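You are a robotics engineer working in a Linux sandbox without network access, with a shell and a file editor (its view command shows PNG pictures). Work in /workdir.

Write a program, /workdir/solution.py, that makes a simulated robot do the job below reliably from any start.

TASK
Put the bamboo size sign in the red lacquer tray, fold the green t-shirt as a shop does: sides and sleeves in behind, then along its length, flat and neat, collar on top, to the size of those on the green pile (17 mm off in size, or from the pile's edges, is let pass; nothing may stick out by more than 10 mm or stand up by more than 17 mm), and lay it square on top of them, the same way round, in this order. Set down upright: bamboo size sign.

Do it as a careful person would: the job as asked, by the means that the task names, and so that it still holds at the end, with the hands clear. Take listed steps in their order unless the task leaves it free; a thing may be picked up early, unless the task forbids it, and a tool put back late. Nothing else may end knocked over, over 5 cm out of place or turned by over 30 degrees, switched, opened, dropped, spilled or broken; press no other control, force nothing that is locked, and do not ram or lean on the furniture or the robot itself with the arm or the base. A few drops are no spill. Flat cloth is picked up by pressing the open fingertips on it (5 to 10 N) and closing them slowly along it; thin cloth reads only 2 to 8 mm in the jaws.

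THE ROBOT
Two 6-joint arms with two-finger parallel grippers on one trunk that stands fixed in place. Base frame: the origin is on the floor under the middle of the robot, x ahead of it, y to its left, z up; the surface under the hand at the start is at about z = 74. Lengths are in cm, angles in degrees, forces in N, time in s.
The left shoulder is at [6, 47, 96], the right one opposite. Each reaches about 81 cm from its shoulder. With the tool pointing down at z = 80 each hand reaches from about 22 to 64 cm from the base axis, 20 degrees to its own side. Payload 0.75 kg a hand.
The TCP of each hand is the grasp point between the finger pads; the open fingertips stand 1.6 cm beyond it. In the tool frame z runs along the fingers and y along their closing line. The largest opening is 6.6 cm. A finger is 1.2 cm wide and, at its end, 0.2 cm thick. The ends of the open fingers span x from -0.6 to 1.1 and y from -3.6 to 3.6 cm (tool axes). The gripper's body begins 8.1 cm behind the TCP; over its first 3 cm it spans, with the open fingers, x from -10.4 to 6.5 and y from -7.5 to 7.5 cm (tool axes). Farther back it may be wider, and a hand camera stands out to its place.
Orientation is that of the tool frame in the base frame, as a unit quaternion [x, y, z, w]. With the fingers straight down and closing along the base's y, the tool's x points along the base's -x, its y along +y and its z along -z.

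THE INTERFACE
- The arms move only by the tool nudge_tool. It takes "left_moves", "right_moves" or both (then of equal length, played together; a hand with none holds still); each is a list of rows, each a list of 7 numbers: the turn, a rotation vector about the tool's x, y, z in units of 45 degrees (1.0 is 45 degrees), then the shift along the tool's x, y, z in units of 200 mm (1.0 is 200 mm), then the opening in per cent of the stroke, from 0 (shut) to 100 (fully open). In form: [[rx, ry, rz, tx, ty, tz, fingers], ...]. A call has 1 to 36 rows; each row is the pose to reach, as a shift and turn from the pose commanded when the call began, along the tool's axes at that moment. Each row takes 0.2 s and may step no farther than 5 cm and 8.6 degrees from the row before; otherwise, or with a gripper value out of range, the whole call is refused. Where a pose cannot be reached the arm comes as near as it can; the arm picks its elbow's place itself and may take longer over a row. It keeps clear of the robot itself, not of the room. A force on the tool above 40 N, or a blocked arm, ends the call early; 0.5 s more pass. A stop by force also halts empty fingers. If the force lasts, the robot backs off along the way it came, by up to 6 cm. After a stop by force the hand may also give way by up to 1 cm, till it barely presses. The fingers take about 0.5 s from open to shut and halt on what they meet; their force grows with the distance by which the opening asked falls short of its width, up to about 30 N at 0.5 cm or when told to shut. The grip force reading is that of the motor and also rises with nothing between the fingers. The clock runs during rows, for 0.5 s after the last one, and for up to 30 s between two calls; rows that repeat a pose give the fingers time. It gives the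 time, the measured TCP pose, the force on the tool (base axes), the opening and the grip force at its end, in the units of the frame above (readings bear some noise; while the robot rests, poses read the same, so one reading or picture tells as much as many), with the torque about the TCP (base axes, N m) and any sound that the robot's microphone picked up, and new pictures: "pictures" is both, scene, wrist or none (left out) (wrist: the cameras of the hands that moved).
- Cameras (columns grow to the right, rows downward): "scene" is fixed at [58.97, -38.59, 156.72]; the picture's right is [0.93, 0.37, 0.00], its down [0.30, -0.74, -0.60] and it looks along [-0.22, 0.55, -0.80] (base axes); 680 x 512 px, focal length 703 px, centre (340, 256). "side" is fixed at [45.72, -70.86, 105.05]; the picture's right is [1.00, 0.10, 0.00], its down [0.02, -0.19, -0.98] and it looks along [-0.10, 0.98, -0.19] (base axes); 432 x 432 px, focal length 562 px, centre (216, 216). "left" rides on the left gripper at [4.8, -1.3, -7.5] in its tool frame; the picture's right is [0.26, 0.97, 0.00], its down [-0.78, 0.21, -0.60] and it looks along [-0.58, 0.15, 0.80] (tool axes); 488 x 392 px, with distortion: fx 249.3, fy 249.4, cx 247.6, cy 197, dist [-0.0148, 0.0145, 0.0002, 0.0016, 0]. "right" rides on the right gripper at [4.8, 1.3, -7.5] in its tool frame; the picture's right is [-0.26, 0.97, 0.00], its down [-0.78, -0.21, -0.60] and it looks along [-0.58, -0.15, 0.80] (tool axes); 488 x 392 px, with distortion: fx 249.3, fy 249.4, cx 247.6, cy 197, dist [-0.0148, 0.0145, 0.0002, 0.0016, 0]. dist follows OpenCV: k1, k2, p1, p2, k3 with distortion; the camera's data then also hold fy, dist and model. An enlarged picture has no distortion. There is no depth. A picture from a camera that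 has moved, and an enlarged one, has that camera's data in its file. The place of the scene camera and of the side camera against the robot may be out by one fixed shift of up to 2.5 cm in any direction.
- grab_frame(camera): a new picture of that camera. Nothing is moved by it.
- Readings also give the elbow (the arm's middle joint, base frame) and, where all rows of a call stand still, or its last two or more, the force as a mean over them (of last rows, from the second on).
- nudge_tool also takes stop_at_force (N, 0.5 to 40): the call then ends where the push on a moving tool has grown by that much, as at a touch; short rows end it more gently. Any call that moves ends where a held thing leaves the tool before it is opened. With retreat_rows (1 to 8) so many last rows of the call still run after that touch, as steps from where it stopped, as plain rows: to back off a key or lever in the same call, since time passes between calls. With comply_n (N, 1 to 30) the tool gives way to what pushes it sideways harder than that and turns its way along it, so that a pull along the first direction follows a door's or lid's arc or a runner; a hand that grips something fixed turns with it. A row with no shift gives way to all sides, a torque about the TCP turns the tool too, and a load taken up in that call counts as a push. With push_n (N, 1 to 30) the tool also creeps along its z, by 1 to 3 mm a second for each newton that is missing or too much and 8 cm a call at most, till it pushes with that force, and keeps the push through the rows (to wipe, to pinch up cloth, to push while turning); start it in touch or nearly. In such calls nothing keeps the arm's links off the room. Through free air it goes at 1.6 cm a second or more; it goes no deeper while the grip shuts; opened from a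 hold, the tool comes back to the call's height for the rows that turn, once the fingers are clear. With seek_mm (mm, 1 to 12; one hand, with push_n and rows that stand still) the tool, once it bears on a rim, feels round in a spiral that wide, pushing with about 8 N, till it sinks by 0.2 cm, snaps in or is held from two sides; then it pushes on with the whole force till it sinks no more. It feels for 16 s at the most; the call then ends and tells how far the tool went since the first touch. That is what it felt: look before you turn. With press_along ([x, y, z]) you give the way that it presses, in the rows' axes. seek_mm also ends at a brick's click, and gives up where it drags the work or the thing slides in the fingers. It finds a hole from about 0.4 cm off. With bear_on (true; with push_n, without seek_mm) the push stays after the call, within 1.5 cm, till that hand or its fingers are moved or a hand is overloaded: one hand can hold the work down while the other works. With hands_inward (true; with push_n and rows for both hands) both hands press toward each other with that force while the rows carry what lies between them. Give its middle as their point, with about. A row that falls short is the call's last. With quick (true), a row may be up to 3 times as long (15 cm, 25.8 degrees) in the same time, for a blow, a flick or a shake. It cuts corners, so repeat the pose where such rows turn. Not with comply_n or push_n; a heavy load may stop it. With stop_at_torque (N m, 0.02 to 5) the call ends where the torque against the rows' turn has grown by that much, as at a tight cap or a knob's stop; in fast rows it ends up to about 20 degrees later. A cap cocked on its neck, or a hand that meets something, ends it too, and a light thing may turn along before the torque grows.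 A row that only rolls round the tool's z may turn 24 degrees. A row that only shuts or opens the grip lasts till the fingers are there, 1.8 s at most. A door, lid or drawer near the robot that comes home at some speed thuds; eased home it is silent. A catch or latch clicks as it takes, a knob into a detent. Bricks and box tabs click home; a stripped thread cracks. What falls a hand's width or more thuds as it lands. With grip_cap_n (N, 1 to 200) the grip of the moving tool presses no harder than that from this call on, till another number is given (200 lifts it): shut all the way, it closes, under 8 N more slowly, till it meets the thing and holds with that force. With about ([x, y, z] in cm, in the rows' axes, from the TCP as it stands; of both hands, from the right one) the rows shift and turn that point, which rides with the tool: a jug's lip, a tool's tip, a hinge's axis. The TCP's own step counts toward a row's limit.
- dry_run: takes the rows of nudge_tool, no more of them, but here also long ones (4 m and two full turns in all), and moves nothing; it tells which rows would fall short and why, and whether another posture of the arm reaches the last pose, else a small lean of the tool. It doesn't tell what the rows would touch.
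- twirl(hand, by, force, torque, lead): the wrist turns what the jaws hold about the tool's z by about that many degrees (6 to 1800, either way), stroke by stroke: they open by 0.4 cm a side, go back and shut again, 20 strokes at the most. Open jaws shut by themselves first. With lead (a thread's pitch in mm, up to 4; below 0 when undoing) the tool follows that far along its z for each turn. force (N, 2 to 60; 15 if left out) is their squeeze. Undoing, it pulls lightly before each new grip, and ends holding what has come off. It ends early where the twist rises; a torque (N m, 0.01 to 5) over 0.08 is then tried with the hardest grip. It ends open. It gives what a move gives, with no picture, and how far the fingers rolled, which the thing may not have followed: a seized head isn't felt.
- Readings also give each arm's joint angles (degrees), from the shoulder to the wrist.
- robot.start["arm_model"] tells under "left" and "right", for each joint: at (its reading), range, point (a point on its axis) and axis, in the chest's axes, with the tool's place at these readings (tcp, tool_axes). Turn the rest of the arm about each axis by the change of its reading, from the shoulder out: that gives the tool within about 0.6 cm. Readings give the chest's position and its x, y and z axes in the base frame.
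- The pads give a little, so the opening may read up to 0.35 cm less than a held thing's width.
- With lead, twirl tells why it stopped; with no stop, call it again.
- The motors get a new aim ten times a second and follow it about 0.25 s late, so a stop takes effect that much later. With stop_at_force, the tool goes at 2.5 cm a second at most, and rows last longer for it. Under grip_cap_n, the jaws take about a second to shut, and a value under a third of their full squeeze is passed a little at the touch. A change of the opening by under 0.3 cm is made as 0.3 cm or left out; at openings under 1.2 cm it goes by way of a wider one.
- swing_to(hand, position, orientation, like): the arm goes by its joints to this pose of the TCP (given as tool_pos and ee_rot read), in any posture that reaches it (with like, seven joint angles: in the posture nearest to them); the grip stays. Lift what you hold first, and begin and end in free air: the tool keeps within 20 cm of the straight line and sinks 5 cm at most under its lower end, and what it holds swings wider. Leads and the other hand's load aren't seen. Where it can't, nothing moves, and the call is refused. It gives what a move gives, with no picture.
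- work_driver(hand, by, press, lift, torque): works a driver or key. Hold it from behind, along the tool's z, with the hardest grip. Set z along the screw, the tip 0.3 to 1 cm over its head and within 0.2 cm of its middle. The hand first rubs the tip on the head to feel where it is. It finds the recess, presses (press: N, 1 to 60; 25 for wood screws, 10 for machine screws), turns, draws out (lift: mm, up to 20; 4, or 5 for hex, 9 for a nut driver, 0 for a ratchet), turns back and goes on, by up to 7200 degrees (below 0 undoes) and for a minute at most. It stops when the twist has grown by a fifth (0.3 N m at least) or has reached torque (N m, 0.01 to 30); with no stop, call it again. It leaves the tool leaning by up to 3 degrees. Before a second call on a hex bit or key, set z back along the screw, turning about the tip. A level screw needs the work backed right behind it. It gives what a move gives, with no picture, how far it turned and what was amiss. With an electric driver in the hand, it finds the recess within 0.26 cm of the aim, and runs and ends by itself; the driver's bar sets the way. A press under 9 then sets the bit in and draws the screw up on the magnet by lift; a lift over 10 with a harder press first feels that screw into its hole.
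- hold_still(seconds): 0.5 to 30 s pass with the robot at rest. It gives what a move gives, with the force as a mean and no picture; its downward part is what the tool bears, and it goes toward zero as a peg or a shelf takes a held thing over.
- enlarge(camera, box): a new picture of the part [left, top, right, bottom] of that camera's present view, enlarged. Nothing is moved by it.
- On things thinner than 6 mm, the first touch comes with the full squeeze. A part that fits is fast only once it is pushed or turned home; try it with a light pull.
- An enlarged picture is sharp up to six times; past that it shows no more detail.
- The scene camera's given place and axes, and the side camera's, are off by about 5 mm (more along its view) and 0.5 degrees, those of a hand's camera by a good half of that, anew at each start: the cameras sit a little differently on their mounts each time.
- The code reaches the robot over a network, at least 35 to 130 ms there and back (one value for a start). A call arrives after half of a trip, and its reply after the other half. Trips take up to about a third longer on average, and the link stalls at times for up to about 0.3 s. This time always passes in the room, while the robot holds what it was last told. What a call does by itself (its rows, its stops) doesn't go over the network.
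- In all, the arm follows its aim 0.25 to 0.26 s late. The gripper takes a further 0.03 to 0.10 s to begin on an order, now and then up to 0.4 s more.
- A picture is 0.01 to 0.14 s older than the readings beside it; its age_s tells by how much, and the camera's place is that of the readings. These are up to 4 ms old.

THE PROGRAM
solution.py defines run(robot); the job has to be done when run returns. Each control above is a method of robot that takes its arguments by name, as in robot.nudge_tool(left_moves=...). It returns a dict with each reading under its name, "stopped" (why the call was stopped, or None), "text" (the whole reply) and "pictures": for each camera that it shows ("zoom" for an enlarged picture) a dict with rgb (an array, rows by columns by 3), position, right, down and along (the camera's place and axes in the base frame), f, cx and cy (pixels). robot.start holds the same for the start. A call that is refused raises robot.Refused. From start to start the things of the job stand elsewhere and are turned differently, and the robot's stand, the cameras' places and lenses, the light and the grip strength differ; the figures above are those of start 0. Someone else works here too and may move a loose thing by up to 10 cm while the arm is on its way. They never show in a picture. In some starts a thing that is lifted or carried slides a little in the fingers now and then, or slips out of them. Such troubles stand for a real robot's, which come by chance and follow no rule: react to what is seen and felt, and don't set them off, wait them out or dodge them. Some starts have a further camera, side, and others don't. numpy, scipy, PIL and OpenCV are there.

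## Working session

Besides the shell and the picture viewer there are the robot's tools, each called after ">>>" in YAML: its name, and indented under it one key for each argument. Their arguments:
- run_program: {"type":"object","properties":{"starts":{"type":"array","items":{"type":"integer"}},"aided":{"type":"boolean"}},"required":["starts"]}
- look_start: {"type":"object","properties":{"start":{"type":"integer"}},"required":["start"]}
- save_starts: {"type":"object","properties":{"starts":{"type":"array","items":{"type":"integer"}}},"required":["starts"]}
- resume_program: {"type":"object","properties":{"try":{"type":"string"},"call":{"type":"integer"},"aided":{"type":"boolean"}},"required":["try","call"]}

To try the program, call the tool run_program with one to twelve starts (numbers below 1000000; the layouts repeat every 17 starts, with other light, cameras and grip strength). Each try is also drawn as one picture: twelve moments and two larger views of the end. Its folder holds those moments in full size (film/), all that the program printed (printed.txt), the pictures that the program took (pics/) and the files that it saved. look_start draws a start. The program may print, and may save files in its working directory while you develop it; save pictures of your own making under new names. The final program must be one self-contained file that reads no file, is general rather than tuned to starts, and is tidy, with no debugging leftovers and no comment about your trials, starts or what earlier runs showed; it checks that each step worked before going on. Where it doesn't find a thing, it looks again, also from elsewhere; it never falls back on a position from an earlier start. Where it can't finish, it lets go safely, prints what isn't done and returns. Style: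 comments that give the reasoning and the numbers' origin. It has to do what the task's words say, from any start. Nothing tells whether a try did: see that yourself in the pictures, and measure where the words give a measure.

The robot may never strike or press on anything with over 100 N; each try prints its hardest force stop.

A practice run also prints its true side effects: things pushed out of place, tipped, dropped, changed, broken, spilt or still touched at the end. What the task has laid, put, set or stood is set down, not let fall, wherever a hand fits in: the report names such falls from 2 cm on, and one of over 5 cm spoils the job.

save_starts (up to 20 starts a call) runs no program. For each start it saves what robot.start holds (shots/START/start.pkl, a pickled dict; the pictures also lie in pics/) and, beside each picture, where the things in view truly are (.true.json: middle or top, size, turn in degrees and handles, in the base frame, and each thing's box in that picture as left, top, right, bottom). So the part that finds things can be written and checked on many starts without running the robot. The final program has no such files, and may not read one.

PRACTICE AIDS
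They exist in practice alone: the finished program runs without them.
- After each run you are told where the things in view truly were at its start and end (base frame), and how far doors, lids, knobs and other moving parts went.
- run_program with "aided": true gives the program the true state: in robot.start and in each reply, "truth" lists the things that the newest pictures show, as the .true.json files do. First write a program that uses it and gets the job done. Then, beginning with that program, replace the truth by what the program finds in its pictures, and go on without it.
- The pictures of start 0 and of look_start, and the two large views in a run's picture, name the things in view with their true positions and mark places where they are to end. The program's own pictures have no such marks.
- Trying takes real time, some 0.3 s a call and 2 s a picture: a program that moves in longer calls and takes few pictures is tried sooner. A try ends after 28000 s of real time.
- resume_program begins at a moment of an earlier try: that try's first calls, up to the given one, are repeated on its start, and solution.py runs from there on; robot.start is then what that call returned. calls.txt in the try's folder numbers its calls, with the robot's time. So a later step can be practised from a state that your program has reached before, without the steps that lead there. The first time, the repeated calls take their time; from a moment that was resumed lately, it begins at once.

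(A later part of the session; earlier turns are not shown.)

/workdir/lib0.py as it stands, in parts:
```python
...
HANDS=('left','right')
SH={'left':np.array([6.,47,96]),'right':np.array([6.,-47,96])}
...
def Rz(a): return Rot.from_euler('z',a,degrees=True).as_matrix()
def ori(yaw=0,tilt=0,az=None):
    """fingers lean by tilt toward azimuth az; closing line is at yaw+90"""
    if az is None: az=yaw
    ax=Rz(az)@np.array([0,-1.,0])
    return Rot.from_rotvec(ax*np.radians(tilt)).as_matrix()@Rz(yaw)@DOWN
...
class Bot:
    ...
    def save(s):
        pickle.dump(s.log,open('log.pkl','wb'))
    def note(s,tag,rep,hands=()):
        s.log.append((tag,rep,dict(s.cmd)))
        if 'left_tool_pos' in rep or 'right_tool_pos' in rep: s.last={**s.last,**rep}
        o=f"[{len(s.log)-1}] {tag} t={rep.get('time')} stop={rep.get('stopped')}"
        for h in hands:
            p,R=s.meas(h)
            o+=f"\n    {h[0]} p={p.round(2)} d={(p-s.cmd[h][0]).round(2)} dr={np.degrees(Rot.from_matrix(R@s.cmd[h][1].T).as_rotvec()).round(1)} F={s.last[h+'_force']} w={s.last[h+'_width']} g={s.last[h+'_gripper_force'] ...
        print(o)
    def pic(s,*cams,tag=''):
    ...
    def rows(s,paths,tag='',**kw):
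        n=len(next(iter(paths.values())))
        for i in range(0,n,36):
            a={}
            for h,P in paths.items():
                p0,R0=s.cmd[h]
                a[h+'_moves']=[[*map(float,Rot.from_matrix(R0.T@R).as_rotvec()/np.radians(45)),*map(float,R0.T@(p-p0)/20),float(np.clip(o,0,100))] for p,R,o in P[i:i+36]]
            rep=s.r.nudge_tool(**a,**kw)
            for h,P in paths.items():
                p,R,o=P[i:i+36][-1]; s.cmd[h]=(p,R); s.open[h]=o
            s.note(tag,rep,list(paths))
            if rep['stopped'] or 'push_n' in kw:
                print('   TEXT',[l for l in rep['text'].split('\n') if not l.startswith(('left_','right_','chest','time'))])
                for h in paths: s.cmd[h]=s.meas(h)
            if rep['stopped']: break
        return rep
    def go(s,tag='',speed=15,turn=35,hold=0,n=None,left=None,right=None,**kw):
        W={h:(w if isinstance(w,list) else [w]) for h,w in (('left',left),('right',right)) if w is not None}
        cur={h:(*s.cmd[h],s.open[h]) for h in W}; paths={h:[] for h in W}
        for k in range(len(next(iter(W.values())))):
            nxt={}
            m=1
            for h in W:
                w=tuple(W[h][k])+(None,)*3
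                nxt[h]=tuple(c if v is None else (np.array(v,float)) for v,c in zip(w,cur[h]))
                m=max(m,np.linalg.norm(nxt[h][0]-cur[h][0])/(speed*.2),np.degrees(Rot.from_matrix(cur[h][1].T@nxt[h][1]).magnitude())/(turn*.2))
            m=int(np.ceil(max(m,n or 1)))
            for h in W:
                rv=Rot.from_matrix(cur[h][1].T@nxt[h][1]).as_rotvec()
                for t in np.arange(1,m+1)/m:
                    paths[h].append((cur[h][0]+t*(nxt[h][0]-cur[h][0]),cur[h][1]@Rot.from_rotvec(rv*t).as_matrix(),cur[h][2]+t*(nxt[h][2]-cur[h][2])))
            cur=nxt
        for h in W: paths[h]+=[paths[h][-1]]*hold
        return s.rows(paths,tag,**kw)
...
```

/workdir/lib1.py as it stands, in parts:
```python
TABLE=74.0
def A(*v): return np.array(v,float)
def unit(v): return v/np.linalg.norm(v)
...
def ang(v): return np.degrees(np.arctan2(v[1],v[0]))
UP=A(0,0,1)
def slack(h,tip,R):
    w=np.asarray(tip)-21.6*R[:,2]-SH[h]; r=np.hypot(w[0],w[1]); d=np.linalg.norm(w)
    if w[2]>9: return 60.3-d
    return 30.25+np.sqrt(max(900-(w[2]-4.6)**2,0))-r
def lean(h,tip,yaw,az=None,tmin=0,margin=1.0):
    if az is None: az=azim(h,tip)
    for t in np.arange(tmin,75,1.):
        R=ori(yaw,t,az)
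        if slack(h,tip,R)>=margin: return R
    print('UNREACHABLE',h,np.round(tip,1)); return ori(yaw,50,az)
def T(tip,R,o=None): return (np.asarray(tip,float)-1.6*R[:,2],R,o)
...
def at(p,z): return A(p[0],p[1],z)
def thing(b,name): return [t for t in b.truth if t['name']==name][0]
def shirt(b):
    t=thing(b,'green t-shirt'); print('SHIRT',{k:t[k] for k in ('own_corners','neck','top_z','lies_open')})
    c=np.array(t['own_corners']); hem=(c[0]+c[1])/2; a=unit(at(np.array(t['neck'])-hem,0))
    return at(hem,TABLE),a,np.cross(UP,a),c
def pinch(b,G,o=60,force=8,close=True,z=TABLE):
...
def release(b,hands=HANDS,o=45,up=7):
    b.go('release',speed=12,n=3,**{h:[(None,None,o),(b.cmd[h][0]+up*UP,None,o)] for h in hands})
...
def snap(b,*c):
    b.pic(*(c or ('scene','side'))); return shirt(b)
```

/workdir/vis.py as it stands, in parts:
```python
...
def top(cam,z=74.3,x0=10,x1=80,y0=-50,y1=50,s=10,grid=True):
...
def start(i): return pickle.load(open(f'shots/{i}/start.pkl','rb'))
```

View /workdir/v/a.jpg

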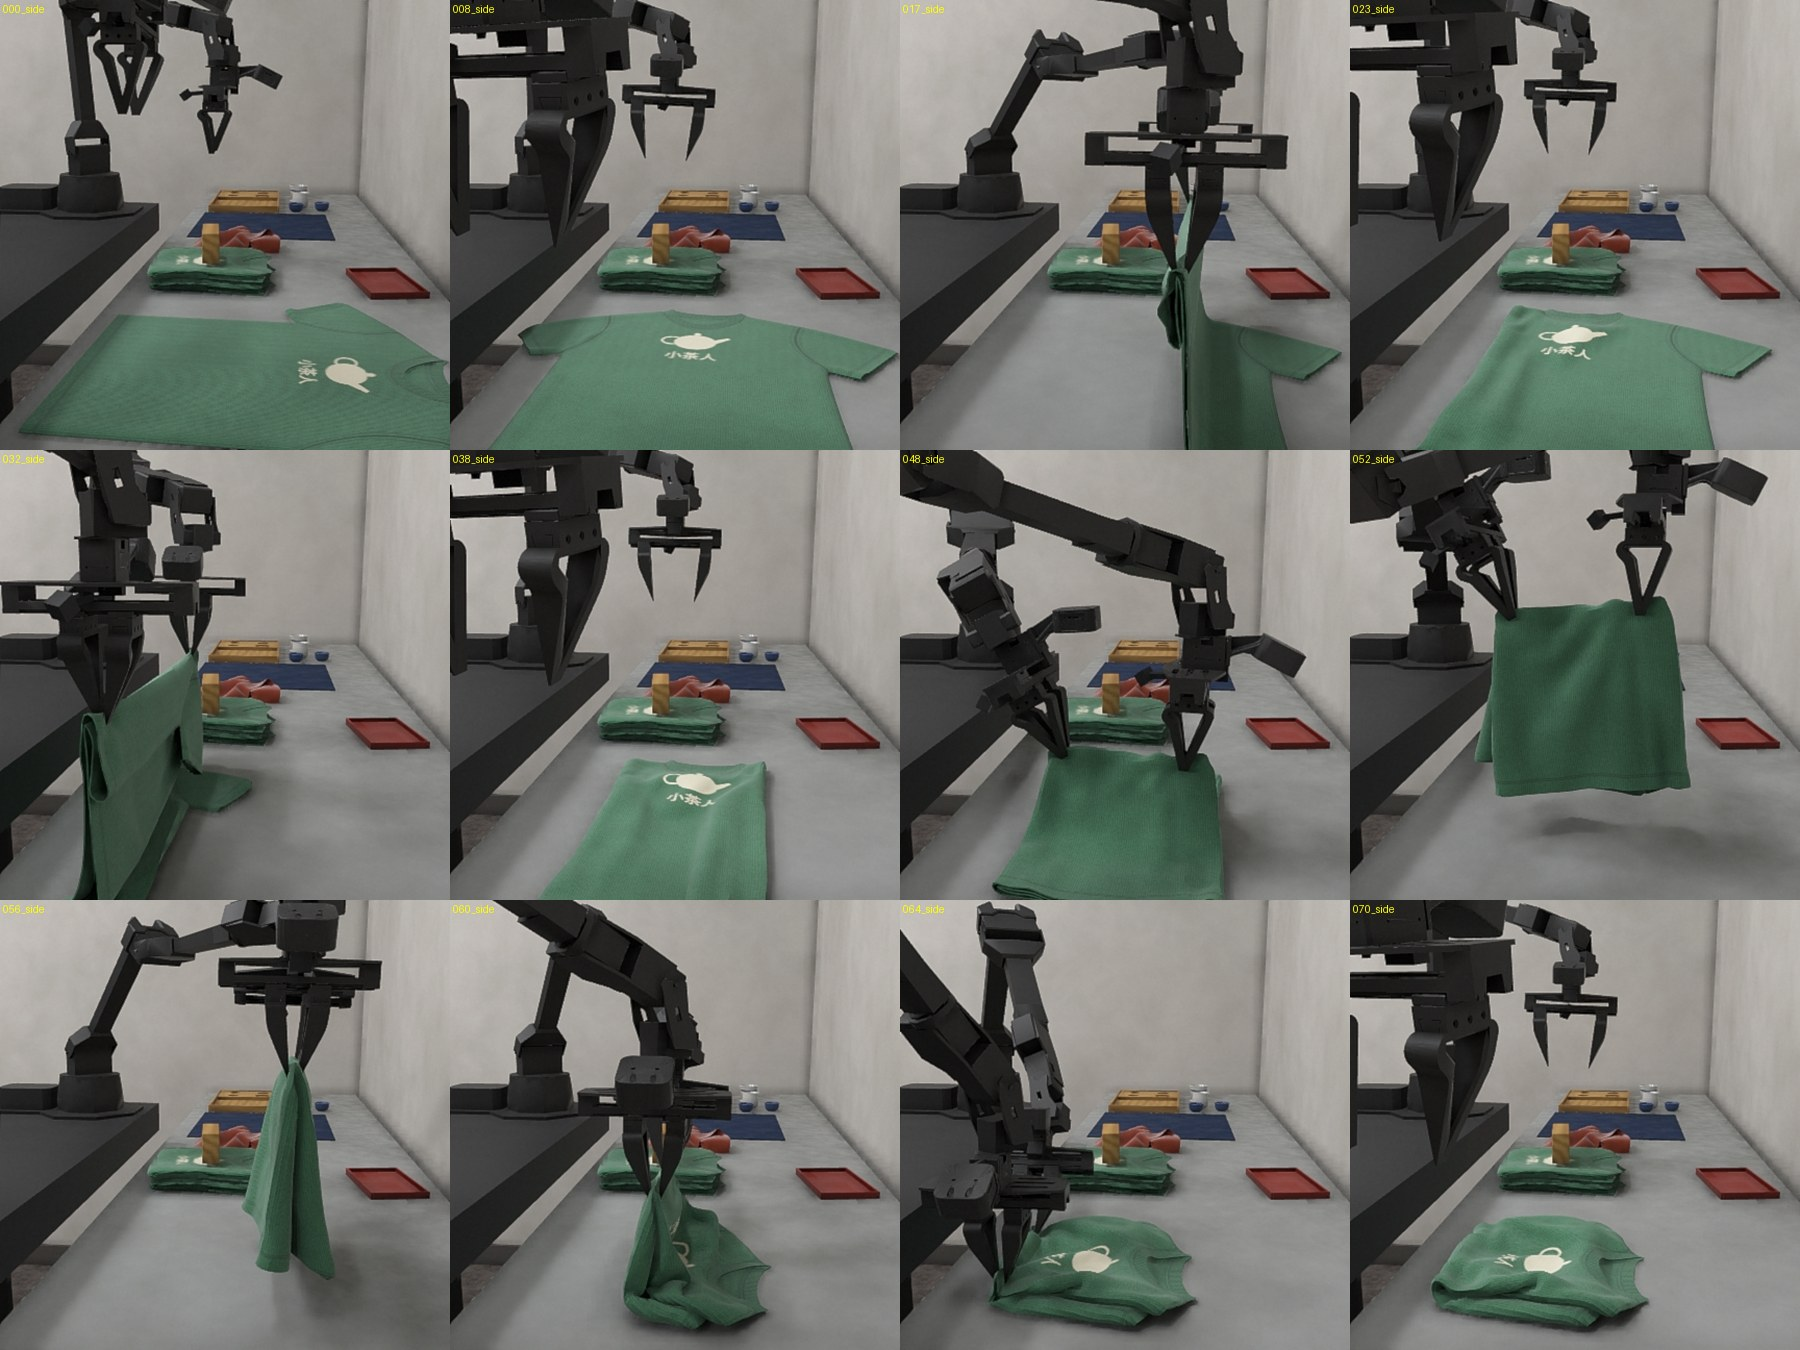

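```bash
cd /workdir; cat > kin.py <<'EOF'
from lib0 import *
UPPER,FORE,HAND=30.59,30.0,19.97
def joints(h,p,R):
    w=p-HAND*R[:,2]-SH[h]; r=np.hypot(w[0],w[1]); d=min(np.linalg.norm(w),UPPER+FORE-1e-3)
    up=np.arctan2(w[2],r)+np.arccos((UPPER**2+d*d-FORE**2)/(2*UPPER*d))
    el=np.pi-np.arccos((UPPER**2+FORE**2-d*d)/(2*UPPER*FORE))
    yaw=np.arctan2(w[1],w[0])
    F=Rot.from_euler('ZY',[yaw,np.pi/2-up+el]).as_matrix()
    return np.degrees([yaw,up,el,*Rot.from_matrix(F.T@R).as_euler('ZYZ')])
EOF
python3 -c "
from kin import *
np.set_printoptions(precision=2,suppress=True,linewidth=200)
for r in ('003_start0','003_start6'):
  L=pickle.load(open(f'runs/{r}/log.pkl','rb'))
  for h in HANDS:
    print(r,h); prev=None
    for tag,rep,cmd in L:
        if h+'_tool_pos' not in rep: continue
        m=joints(h,np.array(rep[h+'_tool_pos']),Rot.from_quat(rep[h+'_ee_rot']).as_matrix())
        if cmd is None: prev=m; print(m,rep[h+'_joint angles']); continue
        c=joints(h,*cmd[h])
        print(tag.ljust(8),'lag',c-m,'moved',(m-prev).round(0)); prev=m
"
```

```text
003_start0 left
[-27.58  84.65  99.59   0.09  76.15 -27.49] [27.6, -5.9, 0.0, 110.8, -0.1, 76.2, 27.4]
over     lag [ 0.   -0.12  0.19 -0.75 -0.41  0.26] moved [-35. -42. -16.   1. -27. -35.]
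press    lag [-0.24 -0.89  0.24 -0.76 -0.72  0.04] moved [-0. -2.  0.  0. -2. -0.]
close    lag [-0.18 -0.74  0.55 -0.76 -0.36  0.11] moved [-0. -0. -0. -0. -0. -0.]
rot      lag [ 0.38  0.15  0.23 -0.5  -0.27  0.88] moved [ 16.  -7. -16.  -0.  10.  61.]
rot      lag [ 0.28  0.72  1.13  0.05 -0.94 -0.07] moved [  7. -20. -38.  -1.   0.  53.]
release  lag [ 0.    3.37  2.9  -0.12 -2.03 -0.12] moved [ 0.  3. -4.  0.  9.  0.]
park     lag [ 0.44  1.29  0.68 -0.4  -0.01 -0.4 ] moved [  0.  52.  46.   0.  22. -49.]
over     lag [-0.19  0.32  0.43 -0.45 -0.64  0.51] moved [-17. -34.  -3.   0. -31.  34.]
press    lag [-0.49 -0.66  0.52 -0.65 -0.81  0.33] moved [-0. -1. -0.  0. -2. -0.]
close    lag [-0.37 -0.28  1.3  -0.6  -0.74  0.26] moved [-0. -0. -1. -0. -0.  0.]
lift     lag [ 0.27  0.23 -0.28 -0.3  -0.42  0.56] moved [ 11.  -3. -40.  -0.  29.  12.]
lay      lag [-0.07  1.57  1.11 -0.53 -0.95 -0.07] moved [ -5.  -2.  23.   0. -15.  -5.]
lay      lag [-0.55  1.31  1.28 -0.55 -0.65 -0.02] moved [ -8.   8.  23.   0. -16.  -9.]
release  lag [-0.11  1.13 -0.82 -0.5   0.21  0.42] moved [-0.  8.  0. -0.  8. -0.]
park     lag [ 0.09  0.43 -0.99 -0.31  0.12 -0.6 ] moved [ 20.  26.  -1.  -0.  26. -31.]
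003_start0 right
[ 62.12  51.55  40.99  -0.03 101.84  61.77] [62.1, 27.3, 0.0, 52.2, 0.0, 101.9, 61.7]
over     lag [ 0.03  0.69  2.11 -0.95 -1.36 -0.29] moved [-36. -35. -10.   1. -27. -66.]
press    lag [-0.3  -0.04  1.76 -0.85 -1.18 -0.38] moved [ 0. -0.  2. -0. -3. -0.]
close    lag [-0.32 -0.41  1.08 -1.01 -0.38  0.13] moved [ 0.  0.  1.  0. -1. -1.]
rot      lag [ 0.07  0.92  0.44 -0.97  0.04  1.21] moved [ -3.  31.  62.  -0. -30.  41.]
rot      lag [ 0.27  0.18  0.44 -0.98 -0.17  1.26] moved [ 22.  11.  21.   0. -11.  67.]
release  lag [ 0.15 -0.28 -1.08 -0.71  0.42  0.81] moved [ 0. 12. -0. -0. 13.  0.]
park     lag [-0.13  0.44 -0.81 -0.58  0.59 -0.12] moved [ -12.   14.  -21.   -0.   36. -101.]
over     lag [ 0.05 -0.47  1.   -0.75 -0.83  0.06] moved [  4. -28.  15.   0. -45. -54.]
press    lag [-0.24 -1.1   1.   -0.73 -1.    0.1 ] moved [ 0. -2.  1. -0. -4. -0.]
close    lag [-0.19 -1.28  0.67 -1.27  0.15  0.86] moved [-0.  0.  0.  1. -1. -1.]
lift     lag [-0.34 -0.21 -0.42 -0.86 -0.2  -0.  ] moved [-11.   0. -43.  -0.  45. -10.]
lay      lag [ 0.27  0.85  0.47 -0.95 -0.16  1.06] moved [  5.  -2.  27.   0. -29.   4.]
lay      lag [ 0.3   0.44  0.66 -0.89 -0.15  1.18] moved [ 10.   5.  19.  -0. -15.  10.]
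release  lag [ 0.26  0.55 -0.49 -1.05  0.28  1.29] moved [ 0. 11. -1.  0. 13. -0.]
park     lag [ 0.1   0.07 -1.62 -0.78  0.73  0.98] moved [ -7.  16. -19.  -0.  35.  51.]
003_start6 left
[-18.78  74.55  84.66   0.1   81.01 -18.68] [18.8, 4.2, 0.0, 95.8, -0.1, 81.1, 18.6]
over     lag [-0.07  0.25  0.26  0.03 -0.91 -0.42] moved [-21. -60. -49.  24. -38. -25.]
press    lag [-0.2  -0.46  1.59 -0.34 -0.66 -0.78] moved [-0. -2. -4.  1. -1. -0.]
close    lag [-0.22 -0.11  2.25 -0.46 -1.16 -0.27] moved [ 0. -0. -1.  0.  0. -1.]
lift     lag [ 0.47  1.41  0.74 -1.37 -0.09 -0.58] moved [ -21.   45.   -6.  -23.   72. -100.]
lay      lag [ 0.33 -0.51 -1.18 -0.35  0.33  0.11] moved [ 13. -14.  19.  -1. -25.  13.]
lay      lag [ 0.36  1.05  1.83 -0.3  -1.29  0.49] moved [  9. -28. -24.  -0. -13.   9.]
fold     lag [-0.33  2.03  1.99 -0.44 -0.61 -0.43] moved [-4.  2. 15.  0. -3. -3.]
release  lag [-0.33  1.85  0.11 -0.31  0.05 -0.35] moved [ 0.  5. -2. -0.  8. -0.]
park     lag [ 0.32  0.93  0.33 -0.25  0.27  0.82] moved [  3.  46.  39.  -0.   6. 127.]
003_start6 right
[ 61.96  51.98  39.47  -0.04 103.79  61.6 ] [61.9, 26.8, 0.0, 50.7, 0.0, 103.8, 61.5]
over     lag [ 0.07  0.15  1.34  0.46 -0.92 -0.6 ] moved [  7. -36.  -9.  -2. -37. -51.]
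press    lag [ 0.26 -0.36  1.84  0.41 -1.03 -0.22] moved [ 0. -0.  1. -0. -3. -0.]
close    lag [ 0.42 -0.75  0.94  0.43  0.05 -0.1 ] moved [-0.  0.  1. -0. -1. -0.]
lift     lag [-0.36  0.2  -0.23 -0.37  0.39 -0.63] moved [-23.  67.  26.   2.  51. -71.]
lay      lag [-0.15 -0.54 -0.74 -0.81  0.01  0.43] moved [-14. -17.  20.   0. -37. -15.]
lay      lag [-0.37 -0.43 -0.98 -0.9   0.19  0.2 ] moved [ -8. -33. -29.   0.  -5.  -8.]
fold     lag [-0.13  1.16  0.61 -1.01 -0.11  0.91] moved [  3.   6.  23.   0. -17.   3.]
release  lag [-0.07  1.03 -0.52 -0.98  0.22  0.67] moved [-0.  7. -1. -0.  9.  0.]
park     lag [ 0.73  0.43 -0.16 -0.56  0.75  0.95] moved [ 4. 41. 23. -0. 16. 82.]
```

```bash
cd /workdir; python3 -c "
from vis import *
rows=[]
for r in ('004_start0','004_start12'):
  L=pickle.load(open(f'runs/{r}/log.pkl','rb'))
  P=[rep['pictures']['scene'] for t,rep,c in L if 'scene' in rep.get('pictures',{})]
  rows.append(np.hstack([top(P[i],z,20,68,-35,17,12) for i,z in ((3,75),(5,75),(-1,76))]))
Image.fromarray(np.vstack(rows)).save('v/a.jpg',quality=90)
"
```

```text
(no output)
```

View /workdir/v/a.jpg

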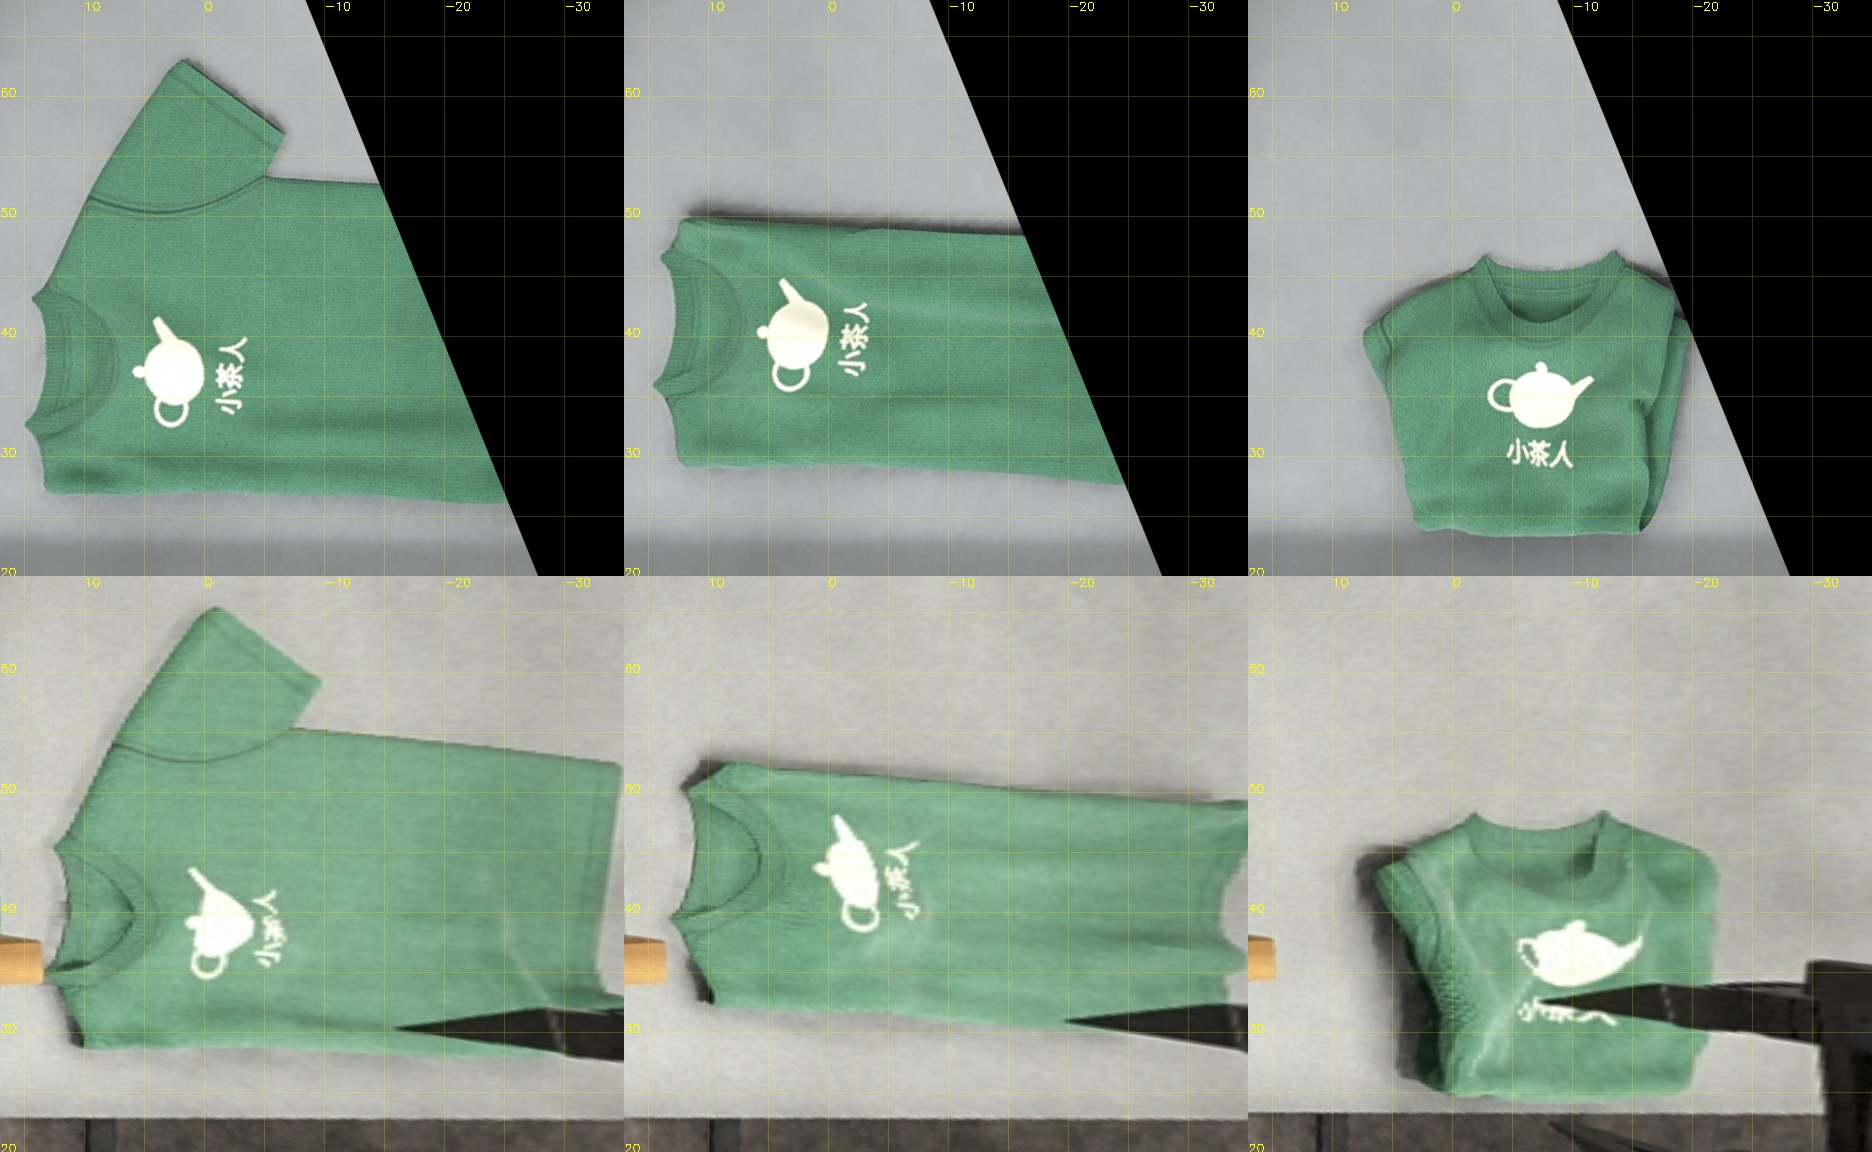

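>>> save_starts:
  starts: [17,34,51,68,85,22,39,56,73,25,42,27,44,29,33,50,24,18,19,30]

```text
shots/17: start.pkl, pics/000_scene.true.json, pics/000_right.true.json, pics/000_left.true.json, pics/000_side.true.json
shots/34: start.pkl, pics/000_scene.true.json, pics/000_right.true.json, pics/000_left.true.json, pics/000_side.true.json
shots/51: start.pkl, pics/000_scene.true.json, pics/000_right.true.json, pics/000_left.true.json, pics/000_side.true.json
shots/68: start.pkl, pics/000_scene.true.json, pics/000_right.true.json, pics/000_left.true.json, pics/000_side.true.json
shots/85: start.pkl, pics/000_scene.true.json, pics/000_right.true.json, pics/000_left.true.json, pics/000_side.true.json
shots/22: start.pkl, pics/000_scene.true.json, pics/000_right.true.json, pics/000_left.true.json, pics/000_side.true.json
shots/39: start.pkl, pics/000_scene.true.json, pics/000_right.true.json, pics/000_left.true.json, pics/000_side.true.json
shots/56: start.pkl, pics/000_scene.true.json, pics/000_right.true.json, pics/000_left.true.json, pics/000_side.true.json
shots/73: start.pkl, pics/000_scene.true.json, pics/000_right.true.json, pics/000_left.true.json, pics/000_side.true.json
shots/25: start.pkl, pics/000_scene.true.json, pics/000_right.true.json, pics/000_left.true.json, pics/000_side.true.json
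shots/42: start.pkl, pics/000_scene.true.json, pics/000_right.true.json, pics/000_left.true.json, pics/000_side.true.json
shots/27: start.pkl, pics/000_scene.true.json, pics/000_right.true.json, pics/000_left.true.json, pics/000_side.true.json
shots/44: start.pkl, pics/000_scene.true.json, pics/000_right.true.json, pics/000_left.true.json, pics/000_side.true.json
shots/29: start.pkl, pics/000_scene.true.json, pics/000_right.true.json, pics/000_left.true.json, pics/000_side.true.json
shots/33: start.pkl, pics/000_scene.true.json, pics/000_right.true.json, pics/000_left.true.json, pics/000_side.true.json
shots/50: start.pkl, pics/000_scene.true.json, pics/000_right.true.json, pics/000_left.true.json, pics/000_side.true.json
shots/24: start.pkl, pics/000_scene.true.json, pics/000_right.true.json, pics/000_left.true.json, pics/000_side.true.json
shots/18: start.pkl, pics/000_scene.true.json, pics/000_right.true.json, pics/000_left.true.json, pics/000_side.true.json
shots/19: start.pkl, pics/000_scene.true.json, pics/000_right.true.json, pics/000_left.true.json, pics/000_side.true.json
shots/30: start.pkl, pics/000_scene.true.json, pics/000_right.true.json, pics/000_left.true.json, pics/000_side.true.json
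```

```bash
cd /workdir; python3 -c "
from vis import *
for i in (0,17,34,51,68,85,5,22,39,56,73,8,25,42,10,27,44,29,33,50,24,18,19,30):
    s=start(i); p=s['pictures']
    T=json.load(open(f'shots/{i}/pics/000_scene.true.json'))['things']
    print(i,p['scene']['position'],p['side']['position'] if 'side' in p else None,[t['centre'][:2] for t in T if t['name'] in('green t-shirt','lacquer tray')],p['left']['f'],p['left']['rgb'].shape, s['right_tool_pos'])
"
```

```text
0 [ 58.97 -38.59 156.72] [ 45.72 -70.86 105.05] [[44.7, -6.5], [64.4, 30.9]] 249.3 (392, 488, 3) [28.49, -4.52, 105.49]
17 [ 62.08 -39.63 154.86] [ 39.11  95.91 112.49] [[44.7, -6.5], [64.4, 30.9]] 249.3 (392, 488, 3) [35.05, -2.72, 99.12]
34 [ 56.3  -66.12 180.63] [-10.48 111.27 139.97] [[44.7, -6.5], [64.4, 30.9]] 249.3 (392, 488, 3) [28.74, -2.22, 106.04]
51 [ 58.57  66.45 155.61] [  54.01 -102.97  119.54] [[44.7, -6.5], [64.4, 30.9]] 249.3 (392, 488, 3) [35.05, -2.64, 98.99]
68 [ 54.8  -42.5  154.55] [  59.36 -101.55  122.06] [[44.7, -6.5], [64.4, 30.9]] 249.3 (392, 488, 3) [35.01, -2.98, 96.86]
85 [ 50.42  88.16 185.16] [ 37.87 123.6  139.39] [[44.7, -6.5], [64.4, 30.9]] 249.3 (392, 488, 3) [34.81, -5.37, 100.06]
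5 [ 11.58  86.12 132.9 ] [ 54.8  -61.02 124.95] [[48.6, -7.7], [59.1, 37.2]] 249.3 (392, 488, 3) [28.64, -1.65, 94.25]
22 [ 57.   -69.26 174.75] [-23.27 115.86 121.12] [[48.6, -7.7], [59.1, 37.2]] 249.3 (392, 488, 3) [35.06, -0.65, 97.11]
39 [ 49.11  80.32 146.  ] [ 31.77 -64.06 122.38] [[48.6, -7.7], [59.1, 37.2]] 249.3 (392, 488, 3) [28.75, -0.77, 107.06]
56 [ 60.09 -29.83 160.17] [ 58.09 -64.61 111.98] [[48.6, -7.7], [59.1, 37.2]] 249.3 (392, 488, 3) [35.14, -0.81, 100.27]
73 [ 50.15  94.1  182.  ] [ 27.64  99.57 104.42] [[48.6, -7.7], [59.1, 37.2]] 249.3 (392, 488, 3) [28.65, -0.65, 94.24]
8 [-26.63  47.09 144.79] [ 22.71  86.8  115.14] [[41.5, -6.7], [55.6, 29.4]] 249.3 (392, 488, 3) [49.82, -47.02, 96.9]
25 [-34.44  43.86 138.05] [ 43.99  81.72 129.74] [[41.5, -6.7], [55.6, 29.4]] 249.3 (392, 488, 3) [39.46, -47.0, 103.39]
42 [-25.95  41.04 150.26] [ 25.99 117.11 137.1 ] [[41.5, -6.7], [55.6, 29.4]] 249.3 (392, 488, 3) [49.82, -47.01, 97.05]
10 [ 63.77 126.96 198.23] [ 20.02 119.69 136.01] [[51.0, -12.2], [62.3, 30.3]] 249.3 (392, 488, 3) [34.64, -5.81, 97.31]
27 [ 56.79 -55.46 140.19] [ 65.05 123.33 123.22] [[51.0, -12.2]] 249.3 (392, 488, 3) [28.44, -4.44, 104.33]
44 [ 15.06  80.68 131.35] [ 40.8  -70.87 109.5 ] [[51.0, -12.2], [62.3, 30.3]] 249.3 (392, 488, 3) [34.67, -5.71, 100.4]
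29 [ 23.3   84.23 134.6 ] [ 62.38 -63.7  120.58] [[49.4, -10.7], [60.5, 34.6]] 249.3 (392, 488, 3) [28.22, -5.27, 94.35]
33 [ 60.09 -41.75 155.18] [-68.21 115.92 137.89] [[50.4, -12.1], [65.3, 29.7]] 249.3 (392, 488, 3) [34.34, -7.95, 100.79]
50 [ 33.02  79.52 139.53] [ 25.25 -70.28 107.8 ] [[50.4, -12.1], [65.3, 29.7]] 249.3 (392, 488, 3) [34.27, -8.15, 99.35]
24 [ 29.7  -47.69 149.61] [ -7.75  82.53 119.87] [[45.7, -7.1], [62.0, 36.7]] 249.3 (392, 488, 3) [28.74, -0.13, 104.76]
18 [ 24.35 114.49 151.93] [  9.   -64.18 120.26] [[46.5, -10.8], [58.6, 30.2]] 249.3 (392, 488, 3) [34.94, -3.36, 97.56]
19 [-38.85  81.4  155.83] [  53.41 -101.49  125.22] [[47.5, -6.2], [63.3, 33.7]] 249.3 (392, 488, 3) [34.75, -5.6, 103.31]
30 [ 46.9  -57.01 141.64] [ 38.19 126.22 115.46] [[49.2, -12.3], [61.2, 27.8]] 249.3 (392, 488, 3) [27.87, -7.38, 104.87]
```

```bash
cd /workdir; python3 - <<'EOF'
s=open('lib0.py').read()
s=s.replace("HANDS=(","_f=open('log.txt','w') if 'runs' in os.getcwd() else None\ndef log(*a): print(*a,file=_f,flush=True)\nHANDS=(",1).replace("print(o)","log(o)").replace("print('   TEXT'","log('   TEXT'")
s=s.replace("if rep['stopped'] or 'push_n' in kw:","if rep['stopped']:")
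s=s.replace("    def go(s,","""    def swing(s,h,p,R):
        rep=s.r.swing_to(hand=h,position=list(map(float,p)),orientation=list(map(float,Rot.from_matrix(R).as_quat())),like=s.last[h+'_joint angles'])
        s.cmd[h]=(p,R); s.note('swing',rep,[h])
    def go(s,""")
open('lib0.py','w').write(s)
s=open('lib1.py').read().replace('print(','log(')
s+="def startno(): return int(os.getcwd().split('start')[-1].split('_')[0])\n"
open('lib1.py','w').write(s)
EOF
cat > e4.py <<'EOF'
def park(b):
    b.go('park',speed=24,turn=42,left=T([40,18,98],ori(-80,0),100),right=T([40,-34,98],ori(80,0),100))
def touch(b,G,o,force=5):
    b.go('over',speed=22,turn=40,**{h:[T(at(p,TABLE+6),R,o),T(at(p,TABLE+1.2),R,o),T(at(p,TABLE-.2),R,o)] for h,(p,R) in G.items()})
def turn(b,o):
    O,a,l,c=shirt(b); t0=ang(a)
    C=O+22.5*a
    P={'right':O+33*a-12*l,'left':O+7*a+11*l}
    yaw={'left':-10,'right':80}
    G={h:(P[h],lean(h,at(P[h],73),yaw[h])) for h in P}
    touch(b,G,o,4)
    th=np.linspace(t0,-90,11)
    cy=np.interp(-th,[-t0,-t0+12,60,90],[C[1],min(C[1],-11),-11,-8]); cx=np.interp(-th,[-t0,20,55,90],[C[0],C[0],C[0]-3.5,min(C[0]-3.5,41)])
    W={h:[] for h in P}
    for t,x,y in list(zip(th,cx,cy)):
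        for h in P:
            p=A(x,y,TABLE-.2)+Rz(t-t0)@(P[h]-C); W[h].append(T(p,lean(h,p-UP,yaw[h]+(t-t0)*.5)))
    b.go('turn',speed=14,turn=42,n=3,push_n=4,**W)
    b.go('up',speed=15,**{h:(b.cmd[h][0]+6*UP,) for h in P})
    park(b)
    for h in HANDS: b.swing(h,*b.cmd[h])
    return snap(b,'scene','left','right')
def under(b,H,S,out,drag,tilt,pull,o):
    G={'left':(H,lean('left',at(H,73),-90,-90)),'right':(S,lean('right',at(S,73),90,90))}
    pinch(b,G,o=o)
    e=unit(H-S); W={}
    for h,sg in (('left',1),('right',-1)):
        W[h]=[]
        for u,z,k in [(-1,4,0),(-6,12,0),(-15,17.5,0),(-16.5,14,.5),(-8+min(drag,0),4.5,1),(-3+min(drag,0),2.2,1),(drag,1.2,1)]:
            p=G[h][0]+u*out+z*UP+sg*pull*e
            R=Rot.from_rotvec(np.cross(UP,out)*np.radians(tilt*k)).as_matrix()
            for t in range(60):
                if slack(h,p,R@ori(-90*sg,t))>1: break
            W[h].append(T(p,R@ori(-90*sg,t)))
    b.go('fold',speed=12,**W)
    release(b); park(b)
    return snap(b,'scene','side','left','right')
def half(b,h_,back,end,inset=6.5):
    t=thing(b,'green t-shirt'); c=np.array(t['own_corners']); neck=at(t['neck'],TABLE)
    O=at((c[0]+c[1])/2,TABLE); a=unit(neck-O); l=np.cross(UP,a); t0=ang(a)
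    M=neck-22.2*a
    P={'left':M-inset*l,'right':M+inset*l}
    R0={'left':ori(t0+90,22),'right':ori(t0+90,0)}
    def pose(h,u,z):
        p=P[h]-u*a+z*UP
        for t in range(70):
            R=Rot.from_rotvec(l*np.radians(t)*(-1 if h=='left' else 1)).as_matrix()@R0[h]
            if slack(h,p-UP*.5,R)>.7: break
        else: log('UNREACH',h,p)
        return p,R
    pinch(b,{h:pose(h,0,0) for h in HANDS},o=65,force=9)
    def seg(K,tag):
        b.go(tag,speed=10,**{h:[T(*pose(h,*k)) for k in K] for h in HANDS}); snap(b,'side')
    seg([(0,3),(-back*.4,h_*.8),(-back,h_)],'lift')
    mid=(-back+end-h_*.9)/2
    seg([(mid,h_)],'fwd')
    seg([(end-h_*.9,h_*.85)],'fwd')
    seg([(end-3,4),(end,2)],'lay')
    release(b); park(b); snap(b,'scene','side','left','right')
V={0:(14,9,19,0,.3,50),5:(17,13,13,20,.3,50),39:(11,7,21,0,0,60),56:(14,9,19,20,0,60),44:(19,15,10,0,.6,50),29:(15.5,11,16,20,.6,45)}
def job(b):
    b.truth=b.r.start['truth']
    h_,back,end,tilt,pull,o=V[startno()]
    b.go('look',speed=24,turn=42,left=T([36,14,104],ori(-50,0),100),right=T([38,-30,104],ori(50,0),100)); snap(b,'scene','left','right')
    O,a,l,c=turn(b,0)
    O,a,l,c=under(b,O+3.5*a-8.5*l,O+39.5*a-8.5*l,-l,max(2,(O-8.5*l)[0]-(30 if tilt else 28)),tilt,pull,o)
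    e=unit(at(c[3]-c[0],0)); a=Rz(-13.9)@e; l=np.cross(UP,a); O=at(c[0],TABLE)-16.65*l
    under(b,O+3.5*a+8.5*l,O+39.5*a+8.5*l,l,0,tilt,pull,o)
    half(b,h_,back,end)
EOF
cat lib0.py lib1.py e4.py > solution.py
```

```text
(no output)
```

>>> run_program:
  starts: [0,5,39,56,44,29]
  aided: true

```text
start 0: the program ran to its end; ended at 85 s after 51 calls; force stops 0; side effects: none; picture: runs/006_start0/film.png
truly, at the start (base frame, cm): bamboo size sign middle [33.2, 31.3, 80.9], turned -83.0 degrees; red lacquer tray top [64.4, 30.9, 74.5], turned -81.0 degrees; green t-shirt middle [44.7, -6.5, 74.2], its own corners (two of the hem, then the upper outer ends) [[21.9, 10.6, 74.2], [21.2, -22.7, 74.2], [55.7, -32.0, 74.3], [56.7, 18.5, 74.3]], the middle of its top edge [65.0, -6.9, 74.2], 100% lying open; folded green t-shirt middle [33.5, 31.7, 77.1], turned -87.0 degrees; folded green t-shirt middle [34.7, 31.1, 75.0], turned -90.0 degrees; tea towel middle [37.4, 58.1, 75.4], its own corners [[40.0, 56.5, 74.1], [45.5, 52.7, 74.1], [32.6, 50.9, 74.1], [26.9, 67.8, 74.7]], 37% lying open; lacquer tray middle [64.4, 30.9, 74.6], turned -81.0 degrees
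truly, at the end (base frame, cm): bamboo size sign middle [33.2, 31.3, 80.9], turned -83.0 degrees; red lacquer tray top [64.4, 30.9, 74.5], turned -81.0 degrees; green t-shirt middle [41.8, 4.5, 75.4], its own corners (two of the hem, then the upper outer ends) [[48.3, 1.8, 74.2], [34.3, 15.8, 75.1], [47.3, -3.2, 74.1], [41.8, -2.4, 75.1]], the middle of its top edge [46.0, -6.8, 74.9], 29% lying open; folded green t-shirt middle [33.5, 31.7, 77.1], turned -87.0 degrees; folded green t-shirt middle [34.7, 31.1, 75.0], turned -90.0 degrees; lacquer tray middle [64.4, 30.9, 74.6], turned -81.0 degrees

start 5: the program ran to its end; ended at 88 s after 50 calls; force stops 0; side effects: none; picture: runs/006_start5/film.png
truly, at the start (base frame, cm): bamboo size sign middle [32.7, 32.5, 80.9], turned -82.0 degrees; red lacquer tray top [59.1, 37.2, 74.5], turned -91.0 degrees; green t-shirt middle [48.6, -7.7, 74.2], its own corners (two of the hem, then the upper outer ends) [[27.1, 11.1, 74.2], [24.0, -22.1, 74.2], [57.7, -33.8, 74.3], [62.4, 16.4, 74.3]], the middle of its top edge [68.8, -9.5, 74.2], 100% lying open; folded green t-shirt middle [33.0, 32.9, 77.1], turned -86.0 degrees; folded green t-shirt middle [34.4, 32.4, 75.0], turned -88.0 degrees; lacquer tray middle [59.1, 37.2, 74.6], turned -91.0 degrees; tea towel middle [37.4, 58.1, 75.4], its own corners [[40.0, 56.5, 74.1], [45.5, 52.7, 74.1], [32.6, 50.9, 74.1], [26.9, 67.8, 74.7]], 37% lying open
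truly, at the end (base frame, cm): bamboo size sign middle [32.7, 32.5, 80.9], turned -82.0 degrees; red lacquer tray top [59.1, 37.2, 74.5], turned -91.0 degrees; green t-shirt middle [37.9, -1.7, 75.8], its own corners (two of the hem, then the upper outer ends) [[38.3, -0.8, 74.1], [38.2, -1.9, 74.1], [32.8, -8.4, 74.1], [35.5, -6.3, 75.6]], the middle of its top edge [40.9, -13.6, 74.2], 25% lying open; folded green t-shirt middle [33.0, 32.9, 77.1], turned -86.0 degrees; folded green t-shirt middle [34.4, 32.4, 75.0], turned -88.0 degrees; lacquer tray middle [59.1, 37.2, 74.6], turned -91.0 degrees

start 39: the program ran to its end; ended at 85 s after 51 calls; force stops 0; side effects: none; picture: runs/006_start39/film.png
truly, at the start (base frame, cm): bamboo size sign middle [32.7, 32.5, 80.9], turned -82.0 degrees; red lacquer tray top [59.1, 37.2, 74.5], turned -91.0 degrees; green t-shirt middle [48.6, -7.7, 74.2], its own corners (two of the hem, then the upper outer ends) [[27.1, 11.1, 74.2], [24.0, -22.1, 74.2], [57.7, -33.8, 74.3], [62.4, 16.4, 74.3]], the middle of its top edge [68.8, -9.5, 74.2], 100% lying open; folded green t-shirt middle [33.0, 32.9, 77.1], turned -86.0 degrees; folded green t-shirt middle [34.4, 32.4, 75.0], turned -88.0 degrees; lacquer tray middle [59.1, 37.2, 74.6], turned -91.0 degrees; tea towel middle [37.4, 58.1, 75.4], its own corners [[40.0, 56.5, 74.1], [45.5, 52.7, 74.1], [32.6, 50.9, 74.1], [26.9, 67.8, 74.7]], 37% lying open
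truly, at the end (base frame, cm): bamboo size sign middle [32.7, 32.5, 80.9], turned -82.0 degrees; red lacquer tray top [59.1, 37.2, 74.5], turned -91.0 degrees; green t-shirt middle [42.5, 4.6, 75.6], its own corners (two of the hem, then the upper outer ends) [[49.1, 7.8, 74.2], [44.2, 19.0, 74.2], [41.5, -7.9, 74.1], [40.6, -2.8, 75.0]], the middle of its top edge [48.6, -5.6, 74.2], 26% lying open; folded green t-shirt middle [33.0, 32.9, 77.1], turned -86.0 degrees; folded green t-shirt middle [34.4, 32.4, 75.0], turned -88.0 degrees; lacquer tray middle [59.1, 37.2, 74.6], turned -91.0 degrees

start 56: the program ran to its end; ended at 100 s after 50 calls; force stops 0; side effects: none; picture: runs/006_start56/film.png
truly, at the start (base frame, cm): bamboo size sign middle [32.7, 32.5, 80.9], turned -82.0 degrees; red lacquer tray top [59.1, 37.2, 74.5], turned -91.0 degrees; green t-shirt middle [48.6, -7.7, 74.2], its own corners (two of the hem, then the upper outer ends) [[27.1, 11.1, 74.2], [24.0, -22.1, 74.2], [57.7, -33.8, 74.3], [62.4, 16.4, 74.3]], the middle of its top edge [68.8, -9.5, 74.2], 100% lying open; folded green t-shirt middle [33.0, 32.9, 77.1], turned -86.0 degrees; folded green t-shirt middle [34.4, 32.4, 75.0], turned -88.0 degrees; tea towel middle [37.4, 58.1, 75.4], its own corners [[40.0, 56.5, 74.1], [45.5, 52.7, 74.1], [32.6, 50.9, 74.1], [26.9, 67.8, 74.7]], 37% lying open; lacquer tray middle [59.1, 37.2, 74.6], turned -91.0 degrees
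truly, at the end (base frame, cm): bamboo size sign middle [32.7, 32.5, 80.9], turned -82.0 degrees; red lacquer tray top [59.1, 37.2, 74.5], turned -91.0 degrees; green t-shirt middle [42.3, 1.3, 75.9], its own corners (two of the hem, then the upper outer ends) [[48.4, 7.1, 74.2], [42.2, 11.2, 74.2], [26.5, -11.3, 74.2], [42.6, -3.3, 74.1]], the middle of its top edge [49.5, -7.9, 74.2], 34% lying open; folded green t-shirt middle [33.0, 32.9, 77.1], turned -86.0 degrees; folded green t-shirt middle [34.4, 32.4, 75.0], turned -88.0 degrees; lacquer tray middle [59.1, 37.2, 74.6], turned -91.0 degrees

start 44: the program ran to its end; ended at 86 s after 52 calls; force stops 0; side effects: none; picture: runs/006_start44/film.png
truly, at the start (base frame, cm): bamboo size sign middle [37.9, 29.6, 80.9], turned -79.0 degrees; red lacquer tray top [62.3, 30.3, 74.5], turned -81.0 degrees; green t-shirt middle [51.0, -12.2, 74.2], its own corners (two of the hem, then the upper outer ends) [[30.7, 7.8, 74.2], [25.6, -25.1, 74.2], [58.4, -38.8, 74.2], [66.2, 11.0, 74.3]], the middle of its top edge [71.1, -15.3, 74.2], 100% lying open; folded green t-shirt middle [38.1, 29.9, 77.1], turned -83.0 degrees; folded green t-shirt middle [39.5, 29.7, 75.0], turned -86.0 degrees; tea towel middle [42.4, 53.1, 75.4], its own corners [[45.0, 51.5, 74.1], [50.5, 47.7, 74.1], [37.6, 45.9, 74.1], [31.9, 62.8, 74.7]], 37% lying open; lacquer tray middle [62.3, 30.3, 74.6], turned -81.0 degrees
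truly, at the end (base frame, cm): bamboo size sign middle [37.9, 29.6, 80.9], turned -79.0 degrees; red lacquer tray top [62.3, 30.3, 74.5], turned -81.0 degrees; green t-shirt middle [37.5, -5.6, 75.2], its own corners (two of the hem, then the upper outer ends) [[44.3, -12.6, 74.2], [32.1, -14.1, 74.1], [38.4, -13.1, 74.4], [33.4, -11.4, 75.7]], the middle of its top edge [38.7, -17.5, 74.2], 32% lying open; folded green t-shirt middle [38.1, 29.9, 77.1], turned -83.0 degrees; folded green t-shirt middle [39.5, 29.7, 75.0], turned -86.0 degrees; lacquer tray middle [62.3, 30.3, 74.6], turned -81.0 degrees; tea towel middle [42.4, 53.1, 75.4], its own corners [[45.0, 51.5, 74.1], [50.5, 47.7, 74.1], [37.6, 45.9, 74.1], [31.9, 62.8, 74.7]], 37% lying open

start 29: the program ran to its end; ended at 98 s after 51 calls; force stops 0; side effects: none; picture: runs/006_start29/film.png
truly, at the start (base frame, cm): bamboo size sign middle [38.3, 30.3, 80.9], turned -87.0 degrees; red lacquer tray top [60.5, 34.6, 74.5], turned -98.0 degrees; green t-shirt middle [49.4, -10.7, 74.2], its own corners (two of the hem, then the upper outer ends) [[27.4, 7.4, 74.2], [25.2, -25.8, 74.2], [59.2, -36.7, 74.3], [62.5, 13.7, 74.3]], the middle of its top edge [69.7, -12.1, 74.2], 100% lying open; folded green t-shirt middle [38.7, 30.6, 77.1], turned -91.0 degrees; folded green t-shirt middle [39.7, 29.7, 75.0], turned -93.0 degrees; lacquer tray middle [60.5, 34.6, 74.6], turned -98.0 degrees; tea towel middle [42.4, 53.1, 75.4], its own corners [[45.0, 51.5, 74.1], [50.5, 47.7, 74.1], [37.6, 45.9, 74.1], [31.9, 62.8, 74.7]], 37% lying open
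truly, at the end (base frame, cm): bamboo size sign middle [38.3, 30.3, 80.9], turned -87.0 degrees; red lacquer tray top [60.5, 34.6, 74.5], turned -98.0 degrees; green t-shirt middle [42.0, -1.3, 75.7], its own corners (two of the hem, then the upper outer ends) [[49.2, -3.8, 74.2], [35.6, 8.0, 75.3], [34.7, -11.5, 74.1], [39.2, -7.5, 76.0]], the middle of its top edge [48.4, -10.2, 74.2], 28% lying open; folded green t-shirt middle [38.7, 30.6, 77.1], turned -91.0 degrees; folded green t-shirt middle [39.7, 29.7, 75.0], turned -93.0 degrees; lacquer tray middle [60.5, 34.6, 74.6], turned -98.0 degrees; tea towel middle [42.4, 53.1, 75.4], its own corners [[45.0, 51.5, 74.1], [50.5, 47.7, 74.1], [37.6, 45.9, 74.1], [31.9, 62.8, 74.7]], 37% lying open
```

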